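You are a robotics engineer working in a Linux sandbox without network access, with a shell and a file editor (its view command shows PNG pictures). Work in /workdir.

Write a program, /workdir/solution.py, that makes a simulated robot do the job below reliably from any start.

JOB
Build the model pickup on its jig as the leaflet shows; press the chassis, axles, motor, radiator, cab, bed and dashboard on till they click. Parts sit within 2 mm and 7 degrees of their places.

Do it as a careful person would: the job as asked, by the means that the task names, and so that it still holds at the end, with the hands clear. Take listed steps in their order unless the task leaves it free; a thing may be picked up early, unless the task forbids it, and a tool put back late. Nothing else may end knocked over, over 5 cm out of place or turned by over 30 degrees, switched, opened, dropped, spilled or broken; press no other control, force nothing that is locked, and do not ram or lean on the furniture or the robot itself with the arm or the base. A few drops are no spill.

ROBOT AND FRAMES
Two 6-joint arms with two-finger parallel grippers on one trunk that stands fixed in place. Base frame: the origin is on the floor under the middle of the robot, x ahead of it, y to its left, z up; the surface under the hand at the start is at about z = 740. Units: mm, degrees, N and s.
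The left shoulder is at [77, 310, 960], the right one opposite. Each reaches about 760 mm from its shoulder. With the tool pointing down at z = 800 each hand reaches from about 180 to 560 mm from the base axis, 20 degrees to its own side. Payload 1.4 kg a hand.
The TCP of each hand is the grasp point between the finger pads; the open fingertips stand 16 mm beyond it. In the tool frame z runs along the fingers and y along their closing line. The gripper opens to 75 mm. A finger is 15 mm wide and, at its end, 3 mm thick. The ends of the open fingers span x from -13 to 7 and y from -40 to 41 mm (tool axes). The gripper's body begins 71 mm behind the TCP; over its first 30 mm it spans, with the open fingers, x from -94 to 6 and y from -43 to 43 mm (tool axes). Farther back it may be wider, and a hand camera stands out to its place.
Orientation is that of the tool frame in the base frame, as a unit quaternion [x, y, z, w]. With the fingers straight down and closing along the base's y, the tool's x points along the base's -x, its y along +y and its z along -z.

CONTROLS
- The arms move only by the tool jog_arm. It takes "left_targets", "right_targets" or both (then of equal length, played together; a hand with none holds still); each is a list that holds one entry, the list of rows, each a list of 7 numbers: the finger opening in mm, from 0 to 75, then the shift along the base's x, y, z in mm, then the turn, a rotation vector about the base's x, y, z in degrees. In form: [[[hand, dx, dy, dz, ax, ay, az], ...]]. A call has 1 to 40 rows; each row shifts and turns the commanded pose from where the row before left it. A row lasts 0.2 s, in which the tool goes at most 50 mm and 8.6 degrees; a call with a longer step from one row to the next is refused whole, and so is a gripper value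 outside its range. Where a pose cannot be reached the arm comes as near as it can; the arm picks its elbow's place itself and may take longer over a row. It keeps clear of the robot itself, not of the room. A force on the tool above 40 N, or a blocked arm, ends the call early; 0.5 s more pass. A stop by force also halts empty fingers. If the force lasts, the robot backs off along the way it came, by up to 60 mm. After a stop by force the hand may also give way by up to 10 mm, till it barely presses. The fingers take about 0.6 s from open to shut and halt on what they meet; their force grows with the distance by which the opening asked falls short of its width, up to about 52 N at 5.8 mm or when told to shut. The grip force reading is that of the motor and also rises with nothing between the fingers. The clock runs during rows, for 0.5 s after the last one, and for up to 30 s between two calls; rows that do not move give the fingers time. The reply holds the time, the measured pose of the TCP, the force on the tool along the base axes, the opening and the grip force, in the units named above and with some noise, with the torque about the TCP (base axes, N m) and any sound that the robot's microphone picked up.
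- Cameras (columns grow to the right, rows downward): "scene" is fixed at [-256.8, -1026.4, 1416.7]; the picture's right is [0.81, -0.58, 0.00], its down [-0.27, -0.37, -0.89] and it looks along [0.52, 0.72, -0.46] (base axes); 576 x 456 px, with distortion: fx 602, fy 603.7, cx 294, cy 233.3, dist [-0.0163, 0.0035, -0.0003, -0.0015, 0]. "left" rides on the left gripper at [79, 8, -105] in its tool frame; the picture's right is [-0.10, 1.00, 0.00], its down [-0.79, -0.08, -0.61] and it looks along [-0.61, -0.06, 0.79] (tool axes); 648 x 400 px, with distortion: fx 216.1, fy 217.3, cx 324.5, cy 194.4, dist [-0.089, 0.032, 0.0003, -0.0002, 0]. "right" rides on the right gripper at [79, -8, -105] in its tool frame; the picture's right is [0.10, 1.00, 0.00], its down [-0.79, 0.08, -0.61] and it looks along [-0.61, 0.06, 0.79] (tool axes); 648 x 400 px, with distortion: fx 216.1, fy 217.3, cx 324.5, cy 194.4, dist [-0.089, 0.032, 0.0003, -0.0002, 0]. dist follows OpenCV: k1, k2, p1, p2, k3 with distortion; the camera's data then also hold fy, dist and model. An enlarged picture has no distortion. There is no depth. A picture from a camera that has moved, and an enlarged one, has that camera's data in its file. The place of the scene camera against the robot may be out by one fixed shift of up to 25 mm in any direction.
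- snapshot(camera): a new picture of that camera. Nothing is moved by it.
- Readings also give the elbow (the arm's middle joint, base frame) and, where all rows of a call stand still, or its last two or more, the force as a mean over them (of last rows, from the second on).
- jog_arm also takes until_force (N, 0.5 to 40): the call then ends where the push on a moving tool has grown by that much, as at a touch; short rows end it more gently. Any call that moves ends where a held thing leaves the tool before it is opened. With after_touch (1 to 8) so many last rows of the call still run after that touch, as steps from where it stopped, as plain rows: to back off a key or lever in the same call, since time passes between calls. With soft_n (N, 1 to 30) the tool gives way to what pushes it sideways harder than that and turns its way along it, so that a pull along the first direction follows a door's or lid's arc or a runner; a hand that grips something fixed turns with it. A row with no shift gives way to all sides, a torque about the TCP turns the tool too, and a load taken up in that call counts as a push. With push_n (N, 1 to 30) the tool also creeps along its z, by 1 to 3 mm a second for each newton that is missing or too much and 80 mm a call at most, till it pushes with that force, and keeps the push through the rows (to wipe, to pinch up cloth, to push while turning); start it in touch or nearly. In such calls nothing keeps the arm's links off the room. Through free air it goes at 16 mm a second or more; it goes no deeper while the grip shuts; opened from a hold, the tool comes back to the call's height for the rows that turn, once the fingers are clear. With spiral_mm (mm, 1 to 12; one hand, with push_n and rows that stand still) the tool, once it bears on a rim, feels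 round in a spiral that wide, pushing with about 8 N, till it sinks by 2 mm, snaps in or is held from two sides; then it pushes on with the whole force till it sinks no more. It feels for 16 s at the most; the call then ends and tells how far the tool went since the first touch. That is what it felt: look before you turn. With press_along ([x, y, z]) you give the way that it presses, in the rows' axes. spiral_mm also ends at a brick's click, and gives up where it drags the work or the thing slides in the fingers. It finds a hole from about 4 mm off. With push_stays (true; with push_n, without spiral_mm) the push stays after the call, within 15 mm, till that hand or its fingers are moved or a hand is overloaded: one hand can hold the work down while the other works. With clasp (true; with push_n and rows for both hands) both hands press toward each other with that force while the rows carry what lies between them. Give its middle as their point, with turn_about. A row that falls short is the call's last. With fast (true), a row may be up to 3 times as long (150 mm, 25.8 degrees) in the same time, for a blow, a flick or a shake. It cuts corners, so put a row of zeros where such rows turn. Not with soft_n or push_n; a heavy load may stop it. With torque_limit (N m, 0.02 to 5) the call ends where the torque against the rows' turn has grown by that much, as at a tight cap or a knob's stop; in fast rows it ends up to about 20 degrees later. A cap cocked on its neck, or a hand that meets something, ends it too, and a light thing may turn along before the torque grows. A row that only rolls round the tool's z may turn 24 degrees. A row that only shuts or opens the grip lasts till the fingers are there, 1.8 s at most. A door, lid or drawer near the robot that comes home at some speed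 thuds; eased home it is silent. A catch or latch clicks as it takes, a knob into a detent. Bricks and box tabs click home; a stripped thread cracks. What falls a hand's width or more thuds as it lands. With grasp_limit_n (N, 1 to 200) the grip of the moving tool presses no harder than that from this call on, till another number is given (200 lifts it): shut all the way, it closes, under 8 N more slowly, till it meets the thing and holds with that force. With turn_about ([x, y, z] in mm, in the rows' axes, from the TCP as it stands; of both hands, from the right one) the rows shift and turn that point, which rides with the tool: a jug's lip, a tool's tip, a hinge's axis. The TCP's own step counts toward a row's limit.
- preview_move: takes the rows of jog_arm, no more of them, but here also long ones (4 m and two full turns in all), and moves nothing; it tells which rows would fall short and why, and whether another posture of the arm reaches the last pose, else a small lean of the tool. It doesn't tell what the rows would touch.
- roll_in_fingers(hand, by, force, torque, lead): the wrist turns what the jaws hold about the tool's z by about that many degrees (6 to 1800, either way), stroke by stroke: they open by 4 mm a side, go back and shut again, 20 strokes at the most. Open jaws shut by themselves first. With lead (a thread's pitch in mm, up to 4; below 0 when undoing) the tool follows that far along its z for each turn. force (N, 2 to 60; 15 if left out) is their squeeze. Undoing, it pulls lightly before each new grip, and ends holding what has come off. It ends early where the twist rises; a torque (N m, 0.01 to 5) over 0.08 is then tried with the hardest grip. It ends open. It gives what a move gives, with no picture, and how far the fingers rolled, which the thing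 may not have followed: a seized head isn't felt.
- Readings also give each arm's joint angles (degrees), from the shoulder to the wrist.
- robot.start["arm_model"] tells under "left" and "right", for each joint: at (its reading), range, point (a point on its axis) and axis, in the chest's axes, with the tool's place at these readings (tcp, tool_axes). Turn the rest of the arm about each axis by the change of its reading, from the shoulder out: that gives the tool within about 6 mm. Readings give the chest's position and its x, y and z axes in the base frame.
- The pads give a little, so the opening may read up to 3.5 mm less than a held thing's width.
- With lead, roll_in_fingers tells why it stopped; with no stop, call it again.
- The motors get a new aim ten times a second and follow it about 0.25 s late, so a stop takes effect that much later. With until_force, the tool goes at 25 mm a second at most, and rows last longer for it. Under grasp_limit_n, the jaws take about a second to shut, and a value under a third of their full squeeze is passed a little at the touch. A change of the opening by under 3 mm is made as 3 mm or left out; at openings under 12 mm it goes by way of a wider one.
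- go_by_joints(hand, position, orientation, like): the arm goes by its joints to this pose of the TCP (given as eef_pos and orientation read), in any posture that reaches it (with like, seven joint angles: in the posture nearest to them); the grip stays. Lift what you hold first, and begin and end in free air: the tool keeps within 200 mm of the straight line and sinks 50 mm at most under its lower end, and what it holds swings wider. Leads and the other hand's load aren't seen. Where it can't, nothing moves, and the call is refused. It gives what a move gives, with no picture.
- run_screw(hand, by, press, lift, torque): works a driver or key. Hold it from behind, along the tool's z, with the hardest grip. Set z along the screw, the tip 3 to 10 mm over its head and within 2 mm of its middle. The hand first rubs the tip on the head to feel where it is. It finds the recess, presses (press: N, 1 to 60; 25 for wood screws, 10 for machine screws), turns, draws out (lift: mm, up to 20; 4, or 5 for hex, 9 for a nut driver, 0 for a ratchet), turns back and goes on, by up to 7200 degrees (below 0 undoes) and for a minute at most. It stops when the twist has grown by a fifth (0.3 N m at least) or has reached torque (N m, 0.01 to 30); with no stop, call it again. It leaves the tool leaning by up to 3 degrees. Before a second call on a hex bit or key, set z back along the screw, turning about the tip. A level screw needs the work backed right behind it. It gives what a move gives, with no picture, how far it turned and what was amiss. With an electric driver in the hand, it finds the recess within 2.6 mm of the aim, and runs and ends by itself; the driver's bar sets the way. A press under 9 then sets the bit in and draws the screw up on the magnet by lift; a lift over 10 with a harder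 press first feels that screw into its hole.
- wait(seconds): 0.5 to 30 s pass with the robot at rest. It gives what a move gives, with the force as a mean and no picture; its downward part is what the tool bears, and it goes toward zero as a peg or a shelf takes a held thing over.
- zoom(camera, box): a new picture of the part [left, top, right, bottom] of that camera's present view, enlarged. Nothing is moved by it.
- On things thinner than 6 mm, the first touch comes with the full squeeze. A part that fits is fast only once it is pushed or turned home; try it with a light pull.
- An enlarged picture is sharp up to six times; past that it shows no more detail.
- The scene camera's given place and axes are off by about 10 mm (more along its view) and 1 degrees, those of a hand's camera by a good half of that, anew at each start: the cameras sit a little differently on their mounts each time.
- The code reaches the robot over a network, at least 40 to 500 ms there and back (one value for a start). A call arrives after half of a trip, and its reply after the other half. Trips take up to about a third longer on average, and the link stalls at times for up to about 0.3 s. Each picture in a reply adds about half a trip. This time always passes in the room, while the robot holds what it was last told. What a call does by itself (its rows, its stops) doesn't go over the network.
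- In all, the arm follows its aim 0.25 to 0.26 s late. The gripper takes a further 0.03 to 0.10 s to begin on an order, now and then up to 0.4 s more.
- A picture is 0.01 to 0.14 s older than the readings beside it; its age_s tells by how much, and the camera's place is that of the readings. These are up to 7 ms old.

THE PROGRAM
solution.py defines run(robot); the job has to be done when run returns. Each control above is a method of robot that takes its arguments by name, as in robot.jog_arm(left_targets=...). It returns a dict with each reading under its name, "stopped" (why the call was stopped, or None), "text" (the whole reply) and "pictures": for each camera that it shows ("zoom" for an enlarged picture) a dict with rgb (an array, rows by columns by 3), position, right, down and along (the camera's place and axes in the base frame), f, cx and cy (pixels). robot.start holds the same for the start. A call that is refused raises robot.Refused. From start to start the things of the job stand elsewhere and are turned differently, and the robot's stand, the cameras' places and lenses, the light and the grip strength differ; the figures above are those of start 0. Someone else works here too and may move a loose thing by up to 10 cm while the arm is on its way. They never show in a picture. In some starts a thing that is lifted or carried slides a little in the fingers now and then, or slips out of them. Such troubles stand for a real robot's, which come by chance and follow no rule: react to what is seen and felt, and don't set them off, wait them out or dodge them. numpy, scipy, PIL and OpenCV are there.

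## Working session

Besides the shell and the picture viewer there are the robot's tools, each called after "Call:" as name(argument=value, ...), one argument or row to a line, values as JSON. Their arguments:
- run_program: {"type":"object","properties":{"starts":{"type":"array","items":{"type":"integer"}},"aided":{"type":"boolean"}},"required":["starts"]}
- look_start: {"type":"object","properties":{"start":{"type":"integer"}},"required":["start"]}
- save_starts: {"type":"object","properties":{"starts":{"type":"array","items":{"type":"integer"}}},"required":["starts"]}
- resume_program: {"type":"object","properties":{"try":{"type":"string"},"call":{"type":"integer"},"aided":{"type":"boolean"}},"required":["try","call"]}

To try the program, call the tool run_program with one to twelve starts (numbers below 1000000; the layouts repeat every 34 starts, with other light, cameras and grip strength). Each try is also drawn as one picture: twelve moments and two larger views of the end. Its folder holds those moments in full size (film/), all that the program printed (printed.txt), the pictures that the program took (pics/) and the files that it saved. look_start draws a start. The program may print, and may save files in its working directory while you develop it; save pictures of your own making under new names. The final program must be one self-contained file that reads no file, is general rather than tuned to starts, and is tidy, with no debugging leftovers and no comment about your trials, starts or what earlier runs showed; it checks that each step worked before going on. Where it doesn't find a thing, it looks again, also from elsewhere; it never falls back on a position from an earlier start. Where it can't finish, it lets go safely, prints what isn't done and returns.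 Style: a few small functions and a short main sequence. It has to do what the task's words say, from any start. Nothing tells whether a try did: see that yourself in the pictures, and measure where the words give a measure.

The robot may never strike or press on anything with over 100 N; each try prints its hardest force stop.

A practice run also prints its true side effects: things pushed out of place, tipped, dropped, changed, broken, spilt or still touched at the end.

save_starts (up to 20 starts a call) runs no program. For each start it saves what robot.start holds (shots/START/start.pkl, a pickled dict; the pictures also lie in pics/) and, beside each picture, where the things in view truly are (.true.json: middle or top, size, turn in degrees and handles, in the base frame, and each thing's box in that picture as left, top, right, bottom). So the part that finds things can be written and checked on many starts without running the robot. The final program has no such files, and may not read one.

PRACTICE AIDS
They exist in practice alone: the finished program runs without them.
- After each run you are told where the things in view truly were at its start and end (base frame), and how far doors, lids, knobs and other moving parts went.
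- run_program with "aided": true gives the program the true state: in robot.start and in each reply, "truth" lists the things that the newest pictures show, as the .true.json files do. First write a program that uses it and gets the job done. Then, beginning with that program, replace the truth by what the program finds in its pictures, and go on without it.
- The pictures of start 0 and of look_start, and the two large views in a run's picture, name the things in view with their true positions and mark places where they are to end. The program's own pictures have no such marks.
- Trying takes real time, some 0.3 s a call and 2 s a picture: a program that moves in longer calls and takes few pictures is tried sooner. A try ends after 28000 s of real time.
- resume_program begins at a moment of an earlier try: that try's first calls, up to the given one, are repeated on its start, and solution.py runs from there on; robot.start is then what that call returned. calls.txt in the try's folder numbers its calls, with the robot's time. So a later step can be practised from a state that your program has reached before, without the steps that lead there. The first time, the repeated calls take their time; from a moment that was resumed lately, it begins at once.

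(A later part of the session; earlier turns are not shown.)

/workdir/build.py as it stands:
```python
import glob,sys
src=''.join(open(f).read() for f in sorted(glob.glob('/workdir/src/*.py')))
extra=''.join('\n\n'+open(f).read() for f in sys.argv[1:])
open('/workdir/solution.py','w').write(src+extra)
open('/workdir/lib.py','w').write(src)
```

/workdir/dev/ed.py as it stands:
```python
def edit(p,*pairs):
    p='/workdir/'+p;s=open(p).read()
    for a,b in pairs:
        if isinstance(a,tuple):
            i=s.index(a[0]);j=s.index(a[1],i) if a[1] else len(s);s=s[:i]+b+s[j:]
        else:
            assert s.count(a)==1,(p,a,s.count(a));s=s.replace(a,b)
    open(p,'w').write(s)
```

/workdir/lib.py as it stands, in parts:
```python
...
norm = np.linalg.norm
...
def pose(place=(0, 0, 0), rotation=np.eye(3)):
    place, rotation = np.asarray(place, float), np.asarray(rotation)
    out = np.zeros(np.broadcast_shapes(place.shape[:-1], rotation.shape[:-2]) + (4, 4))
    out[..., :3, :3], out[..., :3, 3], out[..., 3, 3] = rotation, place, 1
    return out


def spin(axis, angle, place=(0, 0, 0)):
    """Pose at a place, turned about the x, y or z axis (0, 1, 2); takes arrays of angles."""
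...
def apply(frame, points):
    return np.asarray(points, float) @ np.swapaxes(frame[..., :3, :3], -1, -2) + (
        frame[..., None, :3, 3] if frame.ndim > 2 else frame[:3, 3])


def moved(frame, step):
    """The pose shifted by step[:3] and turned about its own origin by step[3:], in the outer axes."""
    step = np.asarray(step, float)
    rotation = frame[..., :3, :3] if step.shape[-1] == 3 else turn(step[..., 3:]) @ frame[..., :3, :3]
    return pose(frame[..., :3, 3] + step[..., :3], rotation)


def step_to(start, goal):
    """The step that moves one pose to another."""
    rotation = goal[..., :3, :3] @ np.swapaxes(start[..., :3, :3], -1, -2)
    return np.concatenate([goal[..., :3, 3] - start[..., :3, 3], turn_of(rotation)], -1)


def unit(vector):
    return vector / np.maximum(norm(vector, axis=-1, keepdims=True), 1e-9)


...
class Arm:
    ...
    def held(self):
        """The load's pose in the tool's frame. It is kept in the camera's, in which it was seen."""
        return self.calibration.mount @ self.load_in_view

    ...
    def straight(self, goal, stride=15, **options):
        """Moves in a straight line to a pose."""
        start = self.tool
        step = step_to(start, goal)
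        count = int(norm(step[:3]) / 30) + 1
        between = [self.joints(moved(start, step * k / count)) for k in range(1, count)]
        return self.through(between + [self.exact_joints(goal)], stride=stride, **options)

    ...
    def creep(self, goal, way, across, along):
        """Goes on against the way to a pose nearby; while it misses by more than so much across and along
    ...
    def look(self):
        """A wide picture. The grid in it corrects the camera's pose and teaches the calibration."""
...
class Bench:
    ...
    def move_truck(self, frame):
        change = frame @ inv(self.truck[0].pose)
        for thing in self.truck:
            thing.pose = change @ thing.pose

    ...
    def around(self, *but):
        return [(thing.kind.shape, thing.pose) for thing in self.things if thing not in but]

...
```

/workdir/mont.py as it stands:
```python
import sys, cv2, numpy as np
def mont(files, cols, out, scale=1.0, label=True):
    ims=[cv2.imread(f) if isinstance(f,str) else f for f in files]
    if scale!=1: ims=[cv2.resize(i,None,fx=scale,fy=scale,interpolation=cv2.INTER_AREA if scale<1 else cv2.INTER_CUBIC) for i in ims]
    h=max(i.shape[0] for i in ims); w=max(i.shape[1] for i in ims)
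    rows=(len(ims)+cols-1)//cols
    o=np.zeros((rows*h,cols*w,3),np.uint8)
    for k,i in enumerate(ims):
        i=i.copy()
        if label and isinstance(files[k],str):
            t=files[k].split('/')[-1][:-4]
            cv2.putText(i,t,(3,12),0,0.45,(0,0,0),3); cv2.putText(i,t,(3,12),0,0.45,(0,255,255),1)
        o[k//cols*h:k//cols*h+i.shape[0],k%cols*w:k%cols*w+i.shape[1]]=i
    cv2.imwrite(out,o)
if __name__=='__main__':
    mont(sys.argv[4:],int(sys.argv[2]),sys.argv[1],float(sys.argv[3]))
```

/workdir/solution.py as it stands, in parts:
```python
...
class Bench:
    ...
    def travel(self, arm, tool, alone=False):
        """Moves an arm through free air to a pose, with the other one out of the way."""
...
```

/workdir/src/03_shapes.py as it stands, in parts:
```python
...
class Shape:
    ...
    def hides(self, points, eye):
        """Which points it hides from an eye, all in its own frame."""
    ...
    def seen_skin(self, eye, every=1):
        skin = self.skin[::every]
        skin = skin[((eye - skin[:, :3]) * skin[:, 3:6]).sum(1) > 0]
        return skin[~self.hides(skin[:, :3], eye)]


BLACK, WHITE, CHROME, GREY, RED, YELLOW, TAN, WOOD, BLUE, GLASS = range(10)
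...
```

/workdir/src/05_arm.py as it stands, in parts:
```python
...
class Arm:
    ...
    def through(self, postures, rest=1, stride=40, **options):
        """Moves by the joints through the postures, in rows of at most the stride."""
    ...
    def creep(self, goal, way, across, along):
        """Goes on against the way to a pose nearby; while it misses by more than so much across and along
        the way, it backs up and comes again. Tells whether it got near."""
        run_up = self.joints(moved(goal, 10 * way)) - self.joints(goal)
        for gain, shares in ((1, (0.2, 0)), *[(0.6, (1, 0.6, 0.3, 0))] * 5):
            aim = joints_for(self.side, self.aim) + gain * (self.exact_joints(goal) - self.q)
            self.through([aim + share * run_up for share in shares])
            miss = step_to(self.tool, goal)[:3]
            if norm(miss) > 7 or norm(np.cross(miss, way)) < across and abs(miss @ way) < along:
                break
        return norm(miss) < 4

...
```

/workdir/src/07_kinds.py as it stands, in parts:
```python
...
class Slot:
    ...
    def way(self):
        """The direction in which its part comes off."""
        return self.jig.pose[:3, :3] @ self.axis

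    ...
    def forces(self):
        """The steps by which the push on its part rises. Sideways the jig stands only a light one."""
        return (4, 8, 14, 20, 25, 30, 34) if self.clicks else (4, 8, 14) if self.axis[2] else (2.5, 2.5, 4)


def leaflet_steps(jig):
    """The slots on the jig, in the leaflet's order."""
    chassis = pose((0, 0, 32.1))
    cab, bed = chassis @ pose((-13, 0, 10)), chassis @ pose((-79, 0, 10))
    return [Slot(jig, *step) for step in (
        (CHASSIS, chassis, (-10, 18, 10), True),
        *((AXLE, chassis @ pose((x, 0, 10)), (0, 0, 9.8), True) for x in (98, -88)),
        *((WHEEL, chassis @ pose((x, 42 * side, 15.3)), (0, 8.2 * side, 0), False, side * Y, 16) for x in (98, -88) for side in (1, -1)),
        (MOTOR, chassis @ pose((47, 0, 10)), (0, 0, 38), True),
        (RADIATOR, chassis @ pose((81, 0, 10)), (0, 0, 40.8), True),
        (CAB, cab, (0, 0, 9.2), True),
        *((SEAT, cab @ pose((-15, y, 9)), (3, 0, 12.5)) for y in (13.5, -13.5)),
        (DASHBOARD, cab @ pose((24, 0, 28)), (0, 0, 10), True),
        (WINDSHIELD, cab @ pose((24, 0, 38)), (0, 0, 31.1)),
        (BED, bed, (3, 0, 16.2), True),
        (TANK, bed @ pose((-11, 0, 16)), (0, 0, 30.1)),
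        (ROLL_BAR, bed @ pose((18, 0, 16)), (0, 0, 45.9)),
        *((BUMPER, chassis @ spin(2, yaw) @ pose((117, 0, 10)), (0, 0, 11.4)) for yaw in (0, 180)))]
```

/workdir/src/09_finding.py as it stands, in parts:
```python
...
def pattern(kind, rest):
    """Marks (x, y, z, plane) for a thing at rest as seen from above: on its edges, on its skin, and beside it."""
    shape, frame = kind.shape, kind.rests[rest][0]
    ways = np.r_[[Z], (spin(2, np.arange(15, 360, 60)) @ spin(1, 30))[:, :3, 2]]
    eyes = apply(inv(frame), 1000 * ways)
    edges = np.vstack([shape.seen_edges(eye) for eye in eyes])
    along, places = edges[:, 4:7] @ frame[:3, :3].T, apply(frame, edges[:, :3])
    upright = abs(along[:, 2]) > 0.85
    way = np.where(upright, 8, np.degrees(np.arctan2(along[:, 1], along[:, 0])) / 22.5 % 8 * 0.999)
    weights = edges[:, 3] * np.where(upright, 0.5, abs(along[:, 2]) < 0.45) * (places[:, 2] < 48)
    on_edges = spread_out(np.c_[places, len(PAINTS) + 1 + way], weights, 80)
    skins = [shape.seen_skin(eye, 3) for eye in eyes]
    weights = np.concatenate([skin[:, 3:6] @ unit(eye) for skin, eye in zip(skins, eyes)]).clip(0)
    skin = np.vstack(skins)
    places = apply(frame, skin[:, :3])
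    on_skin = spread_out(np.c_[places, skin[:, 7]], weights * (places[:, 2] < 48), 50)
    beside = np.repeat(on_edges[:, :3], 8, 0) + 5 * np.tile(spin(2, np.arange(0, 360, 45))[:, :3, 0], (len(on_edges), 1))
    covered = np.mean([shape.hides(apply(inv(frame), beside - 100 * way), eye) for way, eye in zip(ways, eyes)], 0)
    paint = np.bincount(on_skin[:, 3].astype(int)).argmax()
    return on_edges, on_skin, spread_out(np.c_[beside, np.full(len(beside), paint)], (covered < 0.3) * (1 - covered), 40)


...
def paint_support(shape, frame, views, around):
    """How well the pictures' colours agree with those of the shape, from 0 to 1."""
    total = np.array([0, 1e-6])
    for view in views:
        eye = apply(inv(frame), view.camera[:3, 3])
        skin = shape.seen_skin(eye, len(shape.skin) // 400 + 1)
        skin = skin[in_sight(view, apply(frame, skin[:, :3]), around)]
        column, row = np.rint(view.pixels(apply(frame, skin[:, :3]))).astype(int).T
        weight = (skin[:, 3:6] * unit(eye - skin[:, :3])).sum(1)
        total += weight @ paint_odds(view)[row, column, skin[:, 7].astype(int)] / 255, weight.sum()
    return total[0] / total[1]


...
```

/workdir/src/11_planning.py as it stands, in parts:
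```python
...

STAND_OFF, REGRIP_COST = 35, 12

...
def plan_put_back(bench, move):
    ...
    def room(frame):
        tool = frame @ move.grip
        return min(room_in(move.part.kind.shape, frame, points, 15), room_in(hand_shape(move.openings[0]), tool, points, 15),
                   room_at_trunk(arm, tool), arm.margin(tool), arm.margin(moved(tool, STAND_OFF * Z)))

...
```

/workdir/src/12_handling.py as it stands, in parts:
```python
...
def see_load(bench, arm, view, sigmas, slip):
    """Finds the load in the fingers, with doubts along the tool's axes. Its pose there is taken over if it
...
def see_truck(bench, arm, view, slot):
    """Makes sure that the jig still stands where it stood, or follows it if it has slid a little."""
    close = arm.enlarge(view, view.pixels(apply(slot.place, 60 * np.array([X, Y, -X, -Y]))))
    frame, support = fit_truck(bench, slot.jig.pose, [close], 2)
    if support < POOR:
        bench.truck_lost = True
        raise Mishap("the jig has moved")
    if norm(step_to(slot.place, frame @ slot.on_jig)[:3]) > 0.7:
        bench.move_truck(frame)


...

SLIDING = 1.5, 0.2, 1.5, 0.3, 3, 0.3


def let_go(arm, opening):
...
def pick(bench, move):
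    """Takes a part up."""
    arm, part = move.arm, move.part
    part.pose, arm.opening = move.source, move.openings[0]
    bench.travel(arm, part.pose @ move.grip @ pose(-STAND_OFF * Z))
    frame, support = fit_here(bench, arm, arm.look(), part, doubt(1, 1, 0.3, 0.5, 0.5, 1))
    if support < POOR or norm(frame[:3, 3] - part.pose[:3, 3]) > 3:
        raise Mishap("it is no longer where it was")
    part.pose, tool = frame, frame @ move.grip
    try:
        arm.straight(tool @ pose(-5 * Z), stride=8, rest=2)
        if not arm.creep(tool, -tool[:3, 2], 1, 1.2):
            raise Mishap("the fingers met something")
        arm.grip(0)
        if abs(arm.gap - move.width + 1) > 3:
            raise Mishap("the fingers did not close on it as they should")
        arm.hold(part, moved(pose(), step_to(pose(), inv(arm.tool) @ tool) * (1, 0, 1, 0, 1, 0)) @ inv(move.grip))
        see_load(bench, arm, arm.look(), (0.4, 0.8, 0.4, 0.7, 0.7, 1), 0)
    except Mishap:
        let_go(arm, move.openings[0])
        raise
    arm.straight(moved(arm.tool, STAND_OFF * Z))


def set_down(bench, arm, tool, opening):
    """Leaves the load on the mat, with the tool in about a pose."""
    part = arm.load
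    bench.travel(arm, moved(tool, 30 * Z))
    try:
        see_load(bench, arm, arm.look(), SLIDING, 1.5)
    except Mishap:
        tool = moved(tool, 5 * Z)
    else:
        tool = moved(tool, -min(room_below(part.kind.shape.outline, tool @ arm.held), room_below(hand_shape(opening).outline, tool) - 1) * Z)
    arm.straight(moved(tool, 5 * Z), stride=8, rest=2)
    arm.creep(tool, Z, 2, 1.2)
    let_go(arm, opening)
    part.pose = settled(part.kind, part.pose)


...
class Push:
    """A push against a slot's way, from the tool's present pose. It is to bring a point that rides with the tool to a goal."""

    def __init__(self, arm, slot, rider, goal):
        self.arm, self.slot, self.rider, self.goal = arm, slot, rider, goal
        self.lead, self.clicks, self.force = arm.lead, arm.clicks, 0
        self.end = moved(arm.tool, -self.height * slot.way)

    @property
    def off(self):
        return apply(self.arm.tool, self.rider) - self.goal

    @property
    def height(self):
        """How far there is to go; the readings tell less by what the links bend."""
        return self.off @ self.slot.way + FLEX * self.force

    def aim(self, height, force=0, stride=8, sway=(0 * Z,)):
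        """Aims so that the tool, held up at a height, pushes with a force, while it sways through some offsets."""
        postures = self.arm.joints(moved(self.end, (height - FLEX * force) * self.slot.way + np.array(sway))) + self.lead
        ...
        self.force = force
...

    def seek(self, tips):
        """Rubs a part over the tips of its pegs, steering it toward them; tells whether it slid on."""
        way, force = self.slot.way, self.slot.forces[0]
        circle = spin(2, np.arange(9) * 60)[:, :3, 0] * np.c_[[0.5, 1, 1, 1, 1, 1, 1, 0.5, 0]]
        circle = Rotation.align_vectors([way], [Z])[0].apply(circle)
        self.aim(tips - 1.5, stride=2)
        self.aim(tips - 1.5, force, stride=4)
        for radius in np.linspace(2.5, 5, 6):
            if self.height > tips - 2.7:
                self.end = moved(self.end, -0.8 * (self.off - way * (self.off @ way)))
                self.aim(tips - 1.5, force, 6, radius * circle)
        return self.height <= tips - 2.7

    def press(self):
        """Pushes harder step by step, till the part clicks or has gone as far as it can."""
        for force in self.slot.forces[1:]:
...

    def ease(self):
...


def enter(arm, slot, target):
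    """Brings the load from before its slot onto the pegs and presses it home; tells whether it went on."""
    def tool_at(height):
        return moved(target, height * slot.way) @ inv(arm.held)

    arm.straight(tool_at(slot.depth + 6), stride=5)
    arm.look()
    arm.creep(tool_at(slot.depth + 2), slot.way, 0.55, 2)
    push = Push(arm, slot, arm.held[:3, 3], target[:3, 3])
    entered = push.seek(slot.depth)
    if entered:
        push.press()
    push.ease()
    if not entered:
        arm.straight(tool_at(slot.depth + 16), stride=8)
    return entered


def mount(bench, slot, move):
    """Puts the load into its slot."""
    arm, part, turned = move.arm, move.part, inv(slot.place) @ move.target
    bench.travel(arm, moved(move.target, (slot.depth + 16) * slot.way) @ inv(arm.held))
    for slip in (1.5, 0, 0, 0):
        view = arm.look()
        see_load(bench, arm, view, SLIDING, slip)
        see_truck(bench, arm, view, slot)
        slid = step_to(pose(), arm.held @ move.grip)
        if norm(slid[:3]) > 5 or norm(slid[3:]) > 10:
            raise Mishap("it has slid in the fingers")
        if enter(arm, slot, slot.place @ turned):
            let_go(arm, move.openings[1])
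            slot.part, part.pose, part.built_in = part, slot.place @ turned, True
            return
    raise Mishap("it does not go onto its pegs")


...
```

View /tmp/m.jpg

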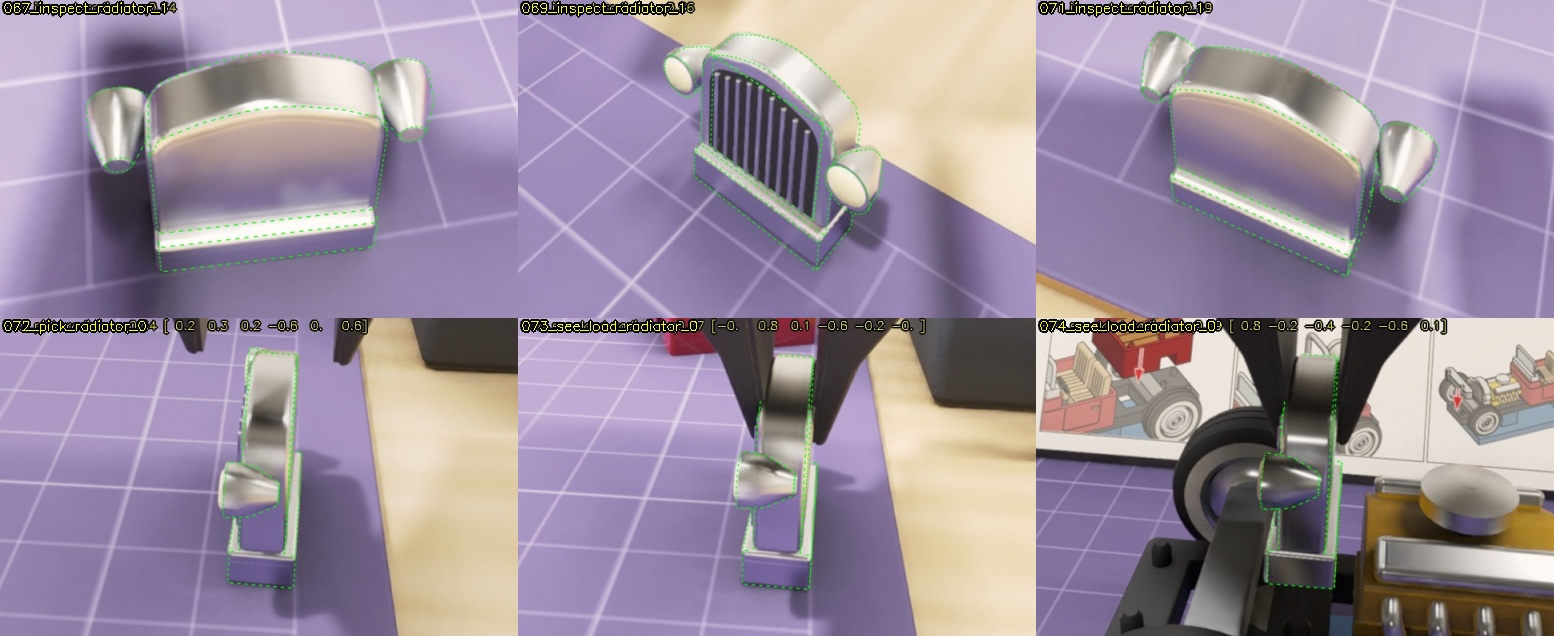

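```bash
cd /workdir && cat dev/det.py; sed -n 110,184p src/03_shapes.py; sed -n 75,121p src/04_parts.py; grep -n "def survey" -A22 dev/v.py
```

```text
from v import *
import time,warnings;warnings.simplefilter('ignore')
NAME={'bumper':BUMPER,'seat':SEAT,'windshield':WINDSHIELD,'bar':ROLL_BAR,'tank':TANK,'chassis':CHASSIS,'axle':AXLE,'motor':MOTOR,'wheel':WHEEL,'shell':RADIATOR}
if __name__=='__main__':
  for s in map(int,sys.argv[2:]):
    V,T=survey(s)
    if sys.argv[1]=='z': V=V+survey(s,zoom=True)[0]
    V=[v for v in V if v.sure];t=time.time();S=Space(V,(-50,-440),(420,420));t1=time.time();want=S.seen&(cv2.erode(S.cells[1:5,len(PAINTS)].min(0),np.ones((3,3)))<150)&(S.places[...,0]>-40)&~((S.places[...,0]>328)&(abs(S.places[...,1])<215));print(want.mean());cv2.imwrite('w%d.png'%s,np.hstack([S.cells[2,len(PAINTS)],want*255]).astype(np.uint8));out=[]
    for k in KINDS:
        G=[(sc,int(np.argmax([F[2,:3]@r[2,:3] for r,_ in k.rests])),F) for sc,F in S.guesses(k,want if k.grips else S.seen,100)]
        tr=[t['w'] for t in T if NAME[t['name'].split()[-1]] is k]
        mid=np.array([apply(F,k.shape.middle) for _,_,F in G])
        if tr:
            d=np.array([norm((mid-w)[:,:2],axis=1) for w in tr]);wrong=d.min(0)>15
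            out.append(k.name+' '+' '.join('%.2f/r%d/#%d'%(G[i][0],G[i][1],wrong[:i].sum()) if x[i]<8 else 'MISS' for x in d for i in [np.argmax(x<8)])+' w%.2f'%G[wrong.argmax()][0])
        else: out.append('%s (%d,%d) %.2f/r%d'%(k.name,*mid[0,:2],G[0][0],G[0][1]))
    print(s,'%.1f %.1f'%(t1-t,time.time()-t1),'; '.join(out),flush=True)
        ahead = ways @ self.middles.T - (ways * points).sum(1)[:, None]
        apart = (self.middles ** 2).sum(1) - 2 * points @ self.middles.T + (points ** 2).sum(1)[:, None]
        near = apart - np.maximum(ahead, 0) ** 2 < (self.halves ** 2).sum(1)
        for k in np.flatnonzero(near.any(0)):
            tried = np.flatnonzero(near[:, k] & ~hidden)
            hidden[tried] = self.solids[k].blocks(points[tried], rays[tried])
        return hidden

    def seen_edges(self, eye, every=1):
        """The creases and outlines that show from an eye in its own frame."""
        edges = self.edges[::every]
        rays = eye - edges[:, :3]
        first, second = (rays * edges[:, 7:10]).sum(1) > 0, (rays * edges[:, 10:13]).sum(1) > 0
        edges = edges[np.where(edges[:, 13] > 0, first | second, first != second)]
        return edges[~self.hides(edges[:, :3] + 0.03 * (edges[:, 7:10] + edges[:, 10:13]), eye)]

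    def seen_skin(self, eye, every=1):
        skin = self.skin[::every]
        skin = skin[((eye - skin[:, :3]) * skin[:, 3:6]).sum(1) > 0]
        return skin[~self.hides(skin[:, :3], eye)]


BLACK, WHITE, CHROME, GREY, RED, YELLOW, TAN, WOOD, BLUE, GLASS = range(10)


def box(xs, ys, zs, colour):
    return [Solid(list(itertools.product(xs, ys, zs)), colour)]


def prism(outline, axis, ends, colour):
    """An outline in the plane of the other two axes, drawn out along an axis."""
    return [Solid([np.insert(np.array(outline, float), axis, end, 1) for end in ends], colour)]


def rounded(xs, ys, radii):
    """Outline of a rectangle with round corners: one radius, or one for the low and one for the high x."""
    return [(x + r * sx * (np.cos(a) - 1), y + r * sy * (np.sin(a) - 1)) for x, sx, r in zip(xs, (-1, 1), np.ones(2) * radii)
            for y, sy in zip(ys, (-1, 1)) for a in np.radians([0, 30, 60, 90])]


def cushion(xs, ys, zs, radius, frame, colour):
    """A box with all edges rounded."""
    rings = [np.insert(rounded(np.add(xs, (cut, -cut)), np.add(ys, (cut, -cut)), radius - cut), 2, z + way * rise, 1)
             for z, way in zip(zs, (1, -1)) for cut, rise in radius * np.array([(0, 1), (0.13, 0.5), (0.5, 0.13), (1, 0)])]
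    return [Solid(apply(frame, np.unique(np.vstack(rings).round(6), axis=0)), colour)]


def ring(middle, axis, radius, sides):
    across = unit(np.cross(axis, X if abs(axis[0]) < 0.9 else Y))
    angles = np.linspace(0, 2 * np.pi, sides, endpoint=False)[:, None]
    return middle + radius * (1 + 3.3 / sides ** 2) * (np.cos(angles) * across + np.sin(angles) * np.cross(axis, across))


def lathe(place, axis, profile, colour, sides=12):
    """A body of revolution; its profile lists (height, radius)."""
    return [Solid([ring(place + height * axis, axis, radius, sides) for height, radius in profile], colour)]


def tube(path, radius, colour):
    path = np.array(path, float)
    ways = unit(np.diff(path, axis=0))
    rings = [ring(point, way, radius, 12) for point, way in zip(path, unit(np.r_[ways[:1], ways] + np.r_[ways, ways[-1:]]))]
    return [Solid(pair, colour) for pair in zip(rings, rings[1:])]


def arch(half_width, foot, top, bend):
    """Path of a hoop in the plane x = 0."""
    side = [(0, half_width, foot)] + [(0, half_width + bend * (np.cos(a) - 1), top + bend * (np.sin(a) - 1))
                                      for a in np.radians([0, 22.5, 45, 67.5, 90])]
    return np.r_[side, np.multiply(side, (1, -1, 1))[::-1]]


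def pegs(height, colour, *places):
    """Tapered pegs; each place is (x, y, radius)."""
    return [solid for x, y, r in places for solid in lathe((x, y, height), Z, [(0, r), (4, r), (6, r - 0.9)], colour)]
                 prism(rounded((-29.9, -27), (-28, 28), (2, 0)), 2, (0, 26), RED),
                 *(box((-27, 27), ys, (11, 26), RED) for ys in ((-28, -25), (25, 28))),
                 box((-27, -16), (-28, 28), (0, 11), RED), box((-2, 27), (-28, 28), (0, 11), RED),
                 box((-27, 27), (-25, 25), (11, 16.2), WOOD),
                 pegs(16.2, RED, *((x, side * y, 2.4) for x, y in ((18, 15), (-11, 10)) for side in (1, -1))))


def tank_shape():
    return Shape(box((-8.5, 8.5), (-15.9, 15.9), (0, 7.5), BLACK),
                 lathe((0, 0, 17.5), Y, [(-19, 7), (-16.6, 10.3), (16.6, 10.3), (19, 7)], WHITE, 24),
                 *(lathe((0, y, 17.5), Y, [(-1.2, 10.6), (1.2, 10.6)], BLACK, 24) for y in (-10, 10)),
                 lathe((0, 0, 0), Z, [(27, 2.4), (30.1, 2.4)], CHROME))


def roll_bar_shape():
    return Shape(box((-6.5, 6.5), (-22.6, 22.6), (0, 8), CHROME), tube(arch(20, 8, 43.2, 8.8), 2.7, CHROME),
                 *(lathe((0, y, 0), Z, [(8, 2.8), (12, 2.8)], CHROME) for y in (-20, 20)))


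def bumper_shape():
    return Shape(prism(rounded((-5.8, 5.8), (-33, 33), 5), 2, (0, 11.4), CHROME),
                 *(lathe((6.5, y, 0), Z, [(1.4, 1), (2, 2.4), (15.2, 2.4), (16.4, 1)], CHROME) for y in (-20, 20)))


def rack_shape():
    return Shape(box((-87.1, 87.1), (-23.8, 23.8), (0, 12.2), WOOD))


def leaflet_shape():
    return Shape([Solid(apply(spin(1, 30), box((0, 3), (-210, 210), (6, 307), WHITE)[0].corners), WHITE)])


@lru_cache(None)
def jaws_shape(gap):
    """The jaws in the tool's frame. A finger's sections are: z, its back in x, and its inner and outer face in y."""
    sections = [(16, -7, 0, 2.8), (-13, -32, 0, 8), (-34, -57, 1.8, 17), (-50, -93, 3, 25), (-72, -96, 3, 26)]
    fingers = [Solid([(x, side * (gap / 2 + y), z) for z, back, *ys in pair for x in (back, 6) for y in ys], BLACK)
               for side in (1, -1) for pair in zip(sections, sections[1:])]
    return Shape(fingers, box((-98, 8), (-47, 47), (-92, -62), BLACK))


@lru_cache(None)
def hand_shape(gap):
    """The jaws with their motor, the wrist, and the camera on its rod."""
    return Shape(jaws_shape(gap).solids, box((-89, -10), (-33, 33), (-168, -92), BLACK),
                 lathe((-44, 0, 0), Z, [(-215, 50), (-168, 50)], BLACK, 8), box((-10, 75), (-16, 16), (-131, -119), BLACK),
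                 prism([(90, -108), (104, -126), (84, -143), (70, -122)], 1, (-30, 30), BLACK))
51:def survey(s,run='012',zoom=False):
52-    log,truth,off,cal=pickle.load(open(f'/workdir/runs/{run}_start{s}/log.pkl','rb'));V=[]
53-    for l in log:
54-        for d in ([l['wide']] if not zoom else l.get('zs',[])):
55-            v=undump(d);v.hand=[(jaws_shape(75),l['tool'])];v.sure=l['wide']['sure'];v.tag=l['tag'];v.mat=mat_colour(l['wide']['rgb'],None);V.append(v)
56-    for t in truth: t['w']=np.array(t['centre'])+off
57-    return V,truth
```

```bash
cd /workdir && python - <<'EOF'
import sys;sys.path.insert(0,'dev')
from ed import edit
edit('src/03_shapes.py',(("    def seen_skin(","\n\nBLACK, WHITE"),'''    def seen_paint(self, eye, up, every):
        """The skin that shows its paint to an eye. Chrome that faces sideways mirrors the bench instead."""
        skin = self.skin[::every]
        ways, normals = unit(eye - skin[:, :3]), skin[:, 3:6]
        facing = (ways * normals).sum(1)
        skin = skin[(facing > 0) & ((skin[:, 7] != CHROME) | (2 * facing * (normals @ up) - ways @ up > 0.1))]
        return skin[~self.hides(skin[:, :3], eye)]
'''))
edit('src/09_finding.py',("shape.seen_skin(eye, 3)","shape.seen_paint(eye, frame[2, :3], 3)"),("shape.seen_skin(eye, len(shape.skin) // 400 + 1)","shape.seen_paint(eye, frame[2, :3], len(shape.skin) // 400 + 1)"))
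edit('src/07_kinds.py',("(4, 8, 14, 20, 25, 30, 34) if self.clicks else (4, 8, 14) if self.axis[2] else (2.5, 2.5, 4)","(7, 10, 15, 20, 25, 30, 34) if self.clicks else (7, 12) if self.axis[2] else (2.5, 2.5, 4)"),
("pose((-15, y, 9))","pose((-15, y, 9.1))"),("pose((-11, 0, 16))","pose((-11, 0, 16.3))"),("pose((18, 0, 16))","pose((18, 0, 16.3))"),
('''    @property
    def forces(self):''','''    def around(self, angles):
        """Directions across its way."""
        return Rotation.align_vectors([self.way], [Z])[0].apply(spin(2, angles)[..., :3, 0])

    @property
    def forces(self):'''))
edit('src/12_handling.py',(("        way, force = self.slot.way, self.slot.forces[0]","        self.aim(tips - 1.5, stride=2)"),'''        way, force = self.slot.way, self.slot.forces[0]
        circle = self.slot.around(np.arange(9) * 60) * np.c_[[0.5, 1, 1, 1, 1, 1, 1, 0.5, 0]]
'''),
("""        for radius in np.linspace(2.5, 5, 6):
            if self.height > tips - 2.7:""","""        for radius in (3, 4) if way[2] > 0.5 else (2.5, 3, 3.5, 4, 4.5):
            if tips - 2.7 < self.height < tips + 3:"""),
("""    arm.straight(tool_at(slot.depth + 6), stride=5)
    arm.look()
    arm.creep(tool_at(slot.depth + 2), slot.way, 0.55, 2)
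    push = Push(arm, slot, arm.held[:3, 3], target[:3, 3])
    entered = push.seek(slot.depth)
    if entered:
        push.press()
    push.ease()
    if not entered:
        arm.straight(tool_at(slot.depth + 16), stride=8)
    return entered
""","""    arm.straight(tool_at(slot.depth + 19), stride=5)
    arm.creep(tool_at(slot.depth + 16), slot.way, 1, 2)
    arm.creep(tool_at(slot.depth + 6), slot.way, 9, 9)
    arm.look()
    arm.creep(tool_at(slot.depth + 2), slot.way, 0.55, 2)
    push = Push(arm, slot, arm.held[:3, 3], target[:3, 3])
    entered = push.seek(slot.depth)
    if entered:
        push.press()
    push.ease()
    if not entered:
        arm.straight(tool_at(slot.depth + APPROACH), stride=8)
    return entered
"""),
("moved(move.target, (slot.depth + 16) * slot.way)","moved(move.target, (slot.depth + APPROACH) * slot.way)"),
("""    for slip in (1.5, 0, 0, 0):
        view = arm.look()
        see_load(bench, arm, view, SLIDING, slip)""","""    for k, offset in enumerate(np.r_[np.zeros((2, 3)), slot.around(np.arange(6) * 140)]):
        view = arm.look()
        see_load(bench, arm, view, SLIDING, 0 if k else 1.5)"""),
("if enter(arm, slot, slot.place @ turned):","if enter(arm, slot, moved(slot.place @ turned, offset)):"),
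("SLIDING = 1.5, 0.2, 1.5, 0.3, 3, 0.3\n","SLIDING = 1.5, 0.2, 1.5, 0.3, 3, 0.3\nAPPROACH = 24\n"),
("""    if norm(step_to(slot.place, frame @ slot.on_jig)[:3]) > 0.7:
        bench.move_truck(frame)
""","""    trust = 1 if norm(step_to(slot.place, frame @ slot.on_jig)[:3]) > 1 else 0.5
    bench.move_truck(moved(slot.jig.pose, trust * step_to(slot.jig.pose, frame)))
"""))
EOF
grep -n "STAND_OFF \* self.way" src/11_planning.py
```

```text
57:        return tools, tools @ pose(-STAND_OFF * Z), moved(tools, STAND_OFF * self.way * (1 if self.way[2] > 0.5 else 0.7))
```

```bash
cd /workdir && python - <<'EOF'
import sys;sys.path.insert(0,'dev')
from ed import edit
edit('src/12_handling.py',(("    arm.straight(tool_at(slot.depth + 19)","    arm.creep(tool_at(slot.depth + 2)"),'''    arm.straight(tool_at(LIFT - 4), stride=5)
    arm.creep(tool_at(LIFT - 8), slot.way, 1, 2)
    arm.look()
'''),("tool_at(slot.depth + APPROACH)","tool_at(LIFT)"),("(slot.depth + APPROACH) * slot.way","LIFT * slot.way"),("APPROACH = 24\n",""),
("arm.straight(moved(arm.tool, STAND_OFF * Z))","arm.straight(moved(arm.tool, LIFT * Z))"),("bench.travel(arm, moved(tool, 30 * Z))","bench.travel(arm, moved(tool, LIFT * Z))"))
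edit('src/11_planning.py',("STAND_OFF * self.way * (1 if self.way[2] > 0.5 else 0.7)","LIFT * self.way"),("STAND_OFF, REGRIP_COST = 35, 12","STAND_OFF, LIFT, REGRIP_COST = 35, 31, 12"),("moved(tool, STAND_OFF * Z)","moved(tool, LIFT * Z)"))
edit('src/05_arm.py',("self.through([aim + share * run_up for share in shares])","self.through([aim + share * run_up for share in shares], stride=6)"))
EOF
echo '{"last":-1}' > dev/arg.json; python build.py dev/h.py; grep -n "dev stop" solution.py
```

```text
2339:    if k>ARG.get('last',99): raise Mishap('dev stop')
```

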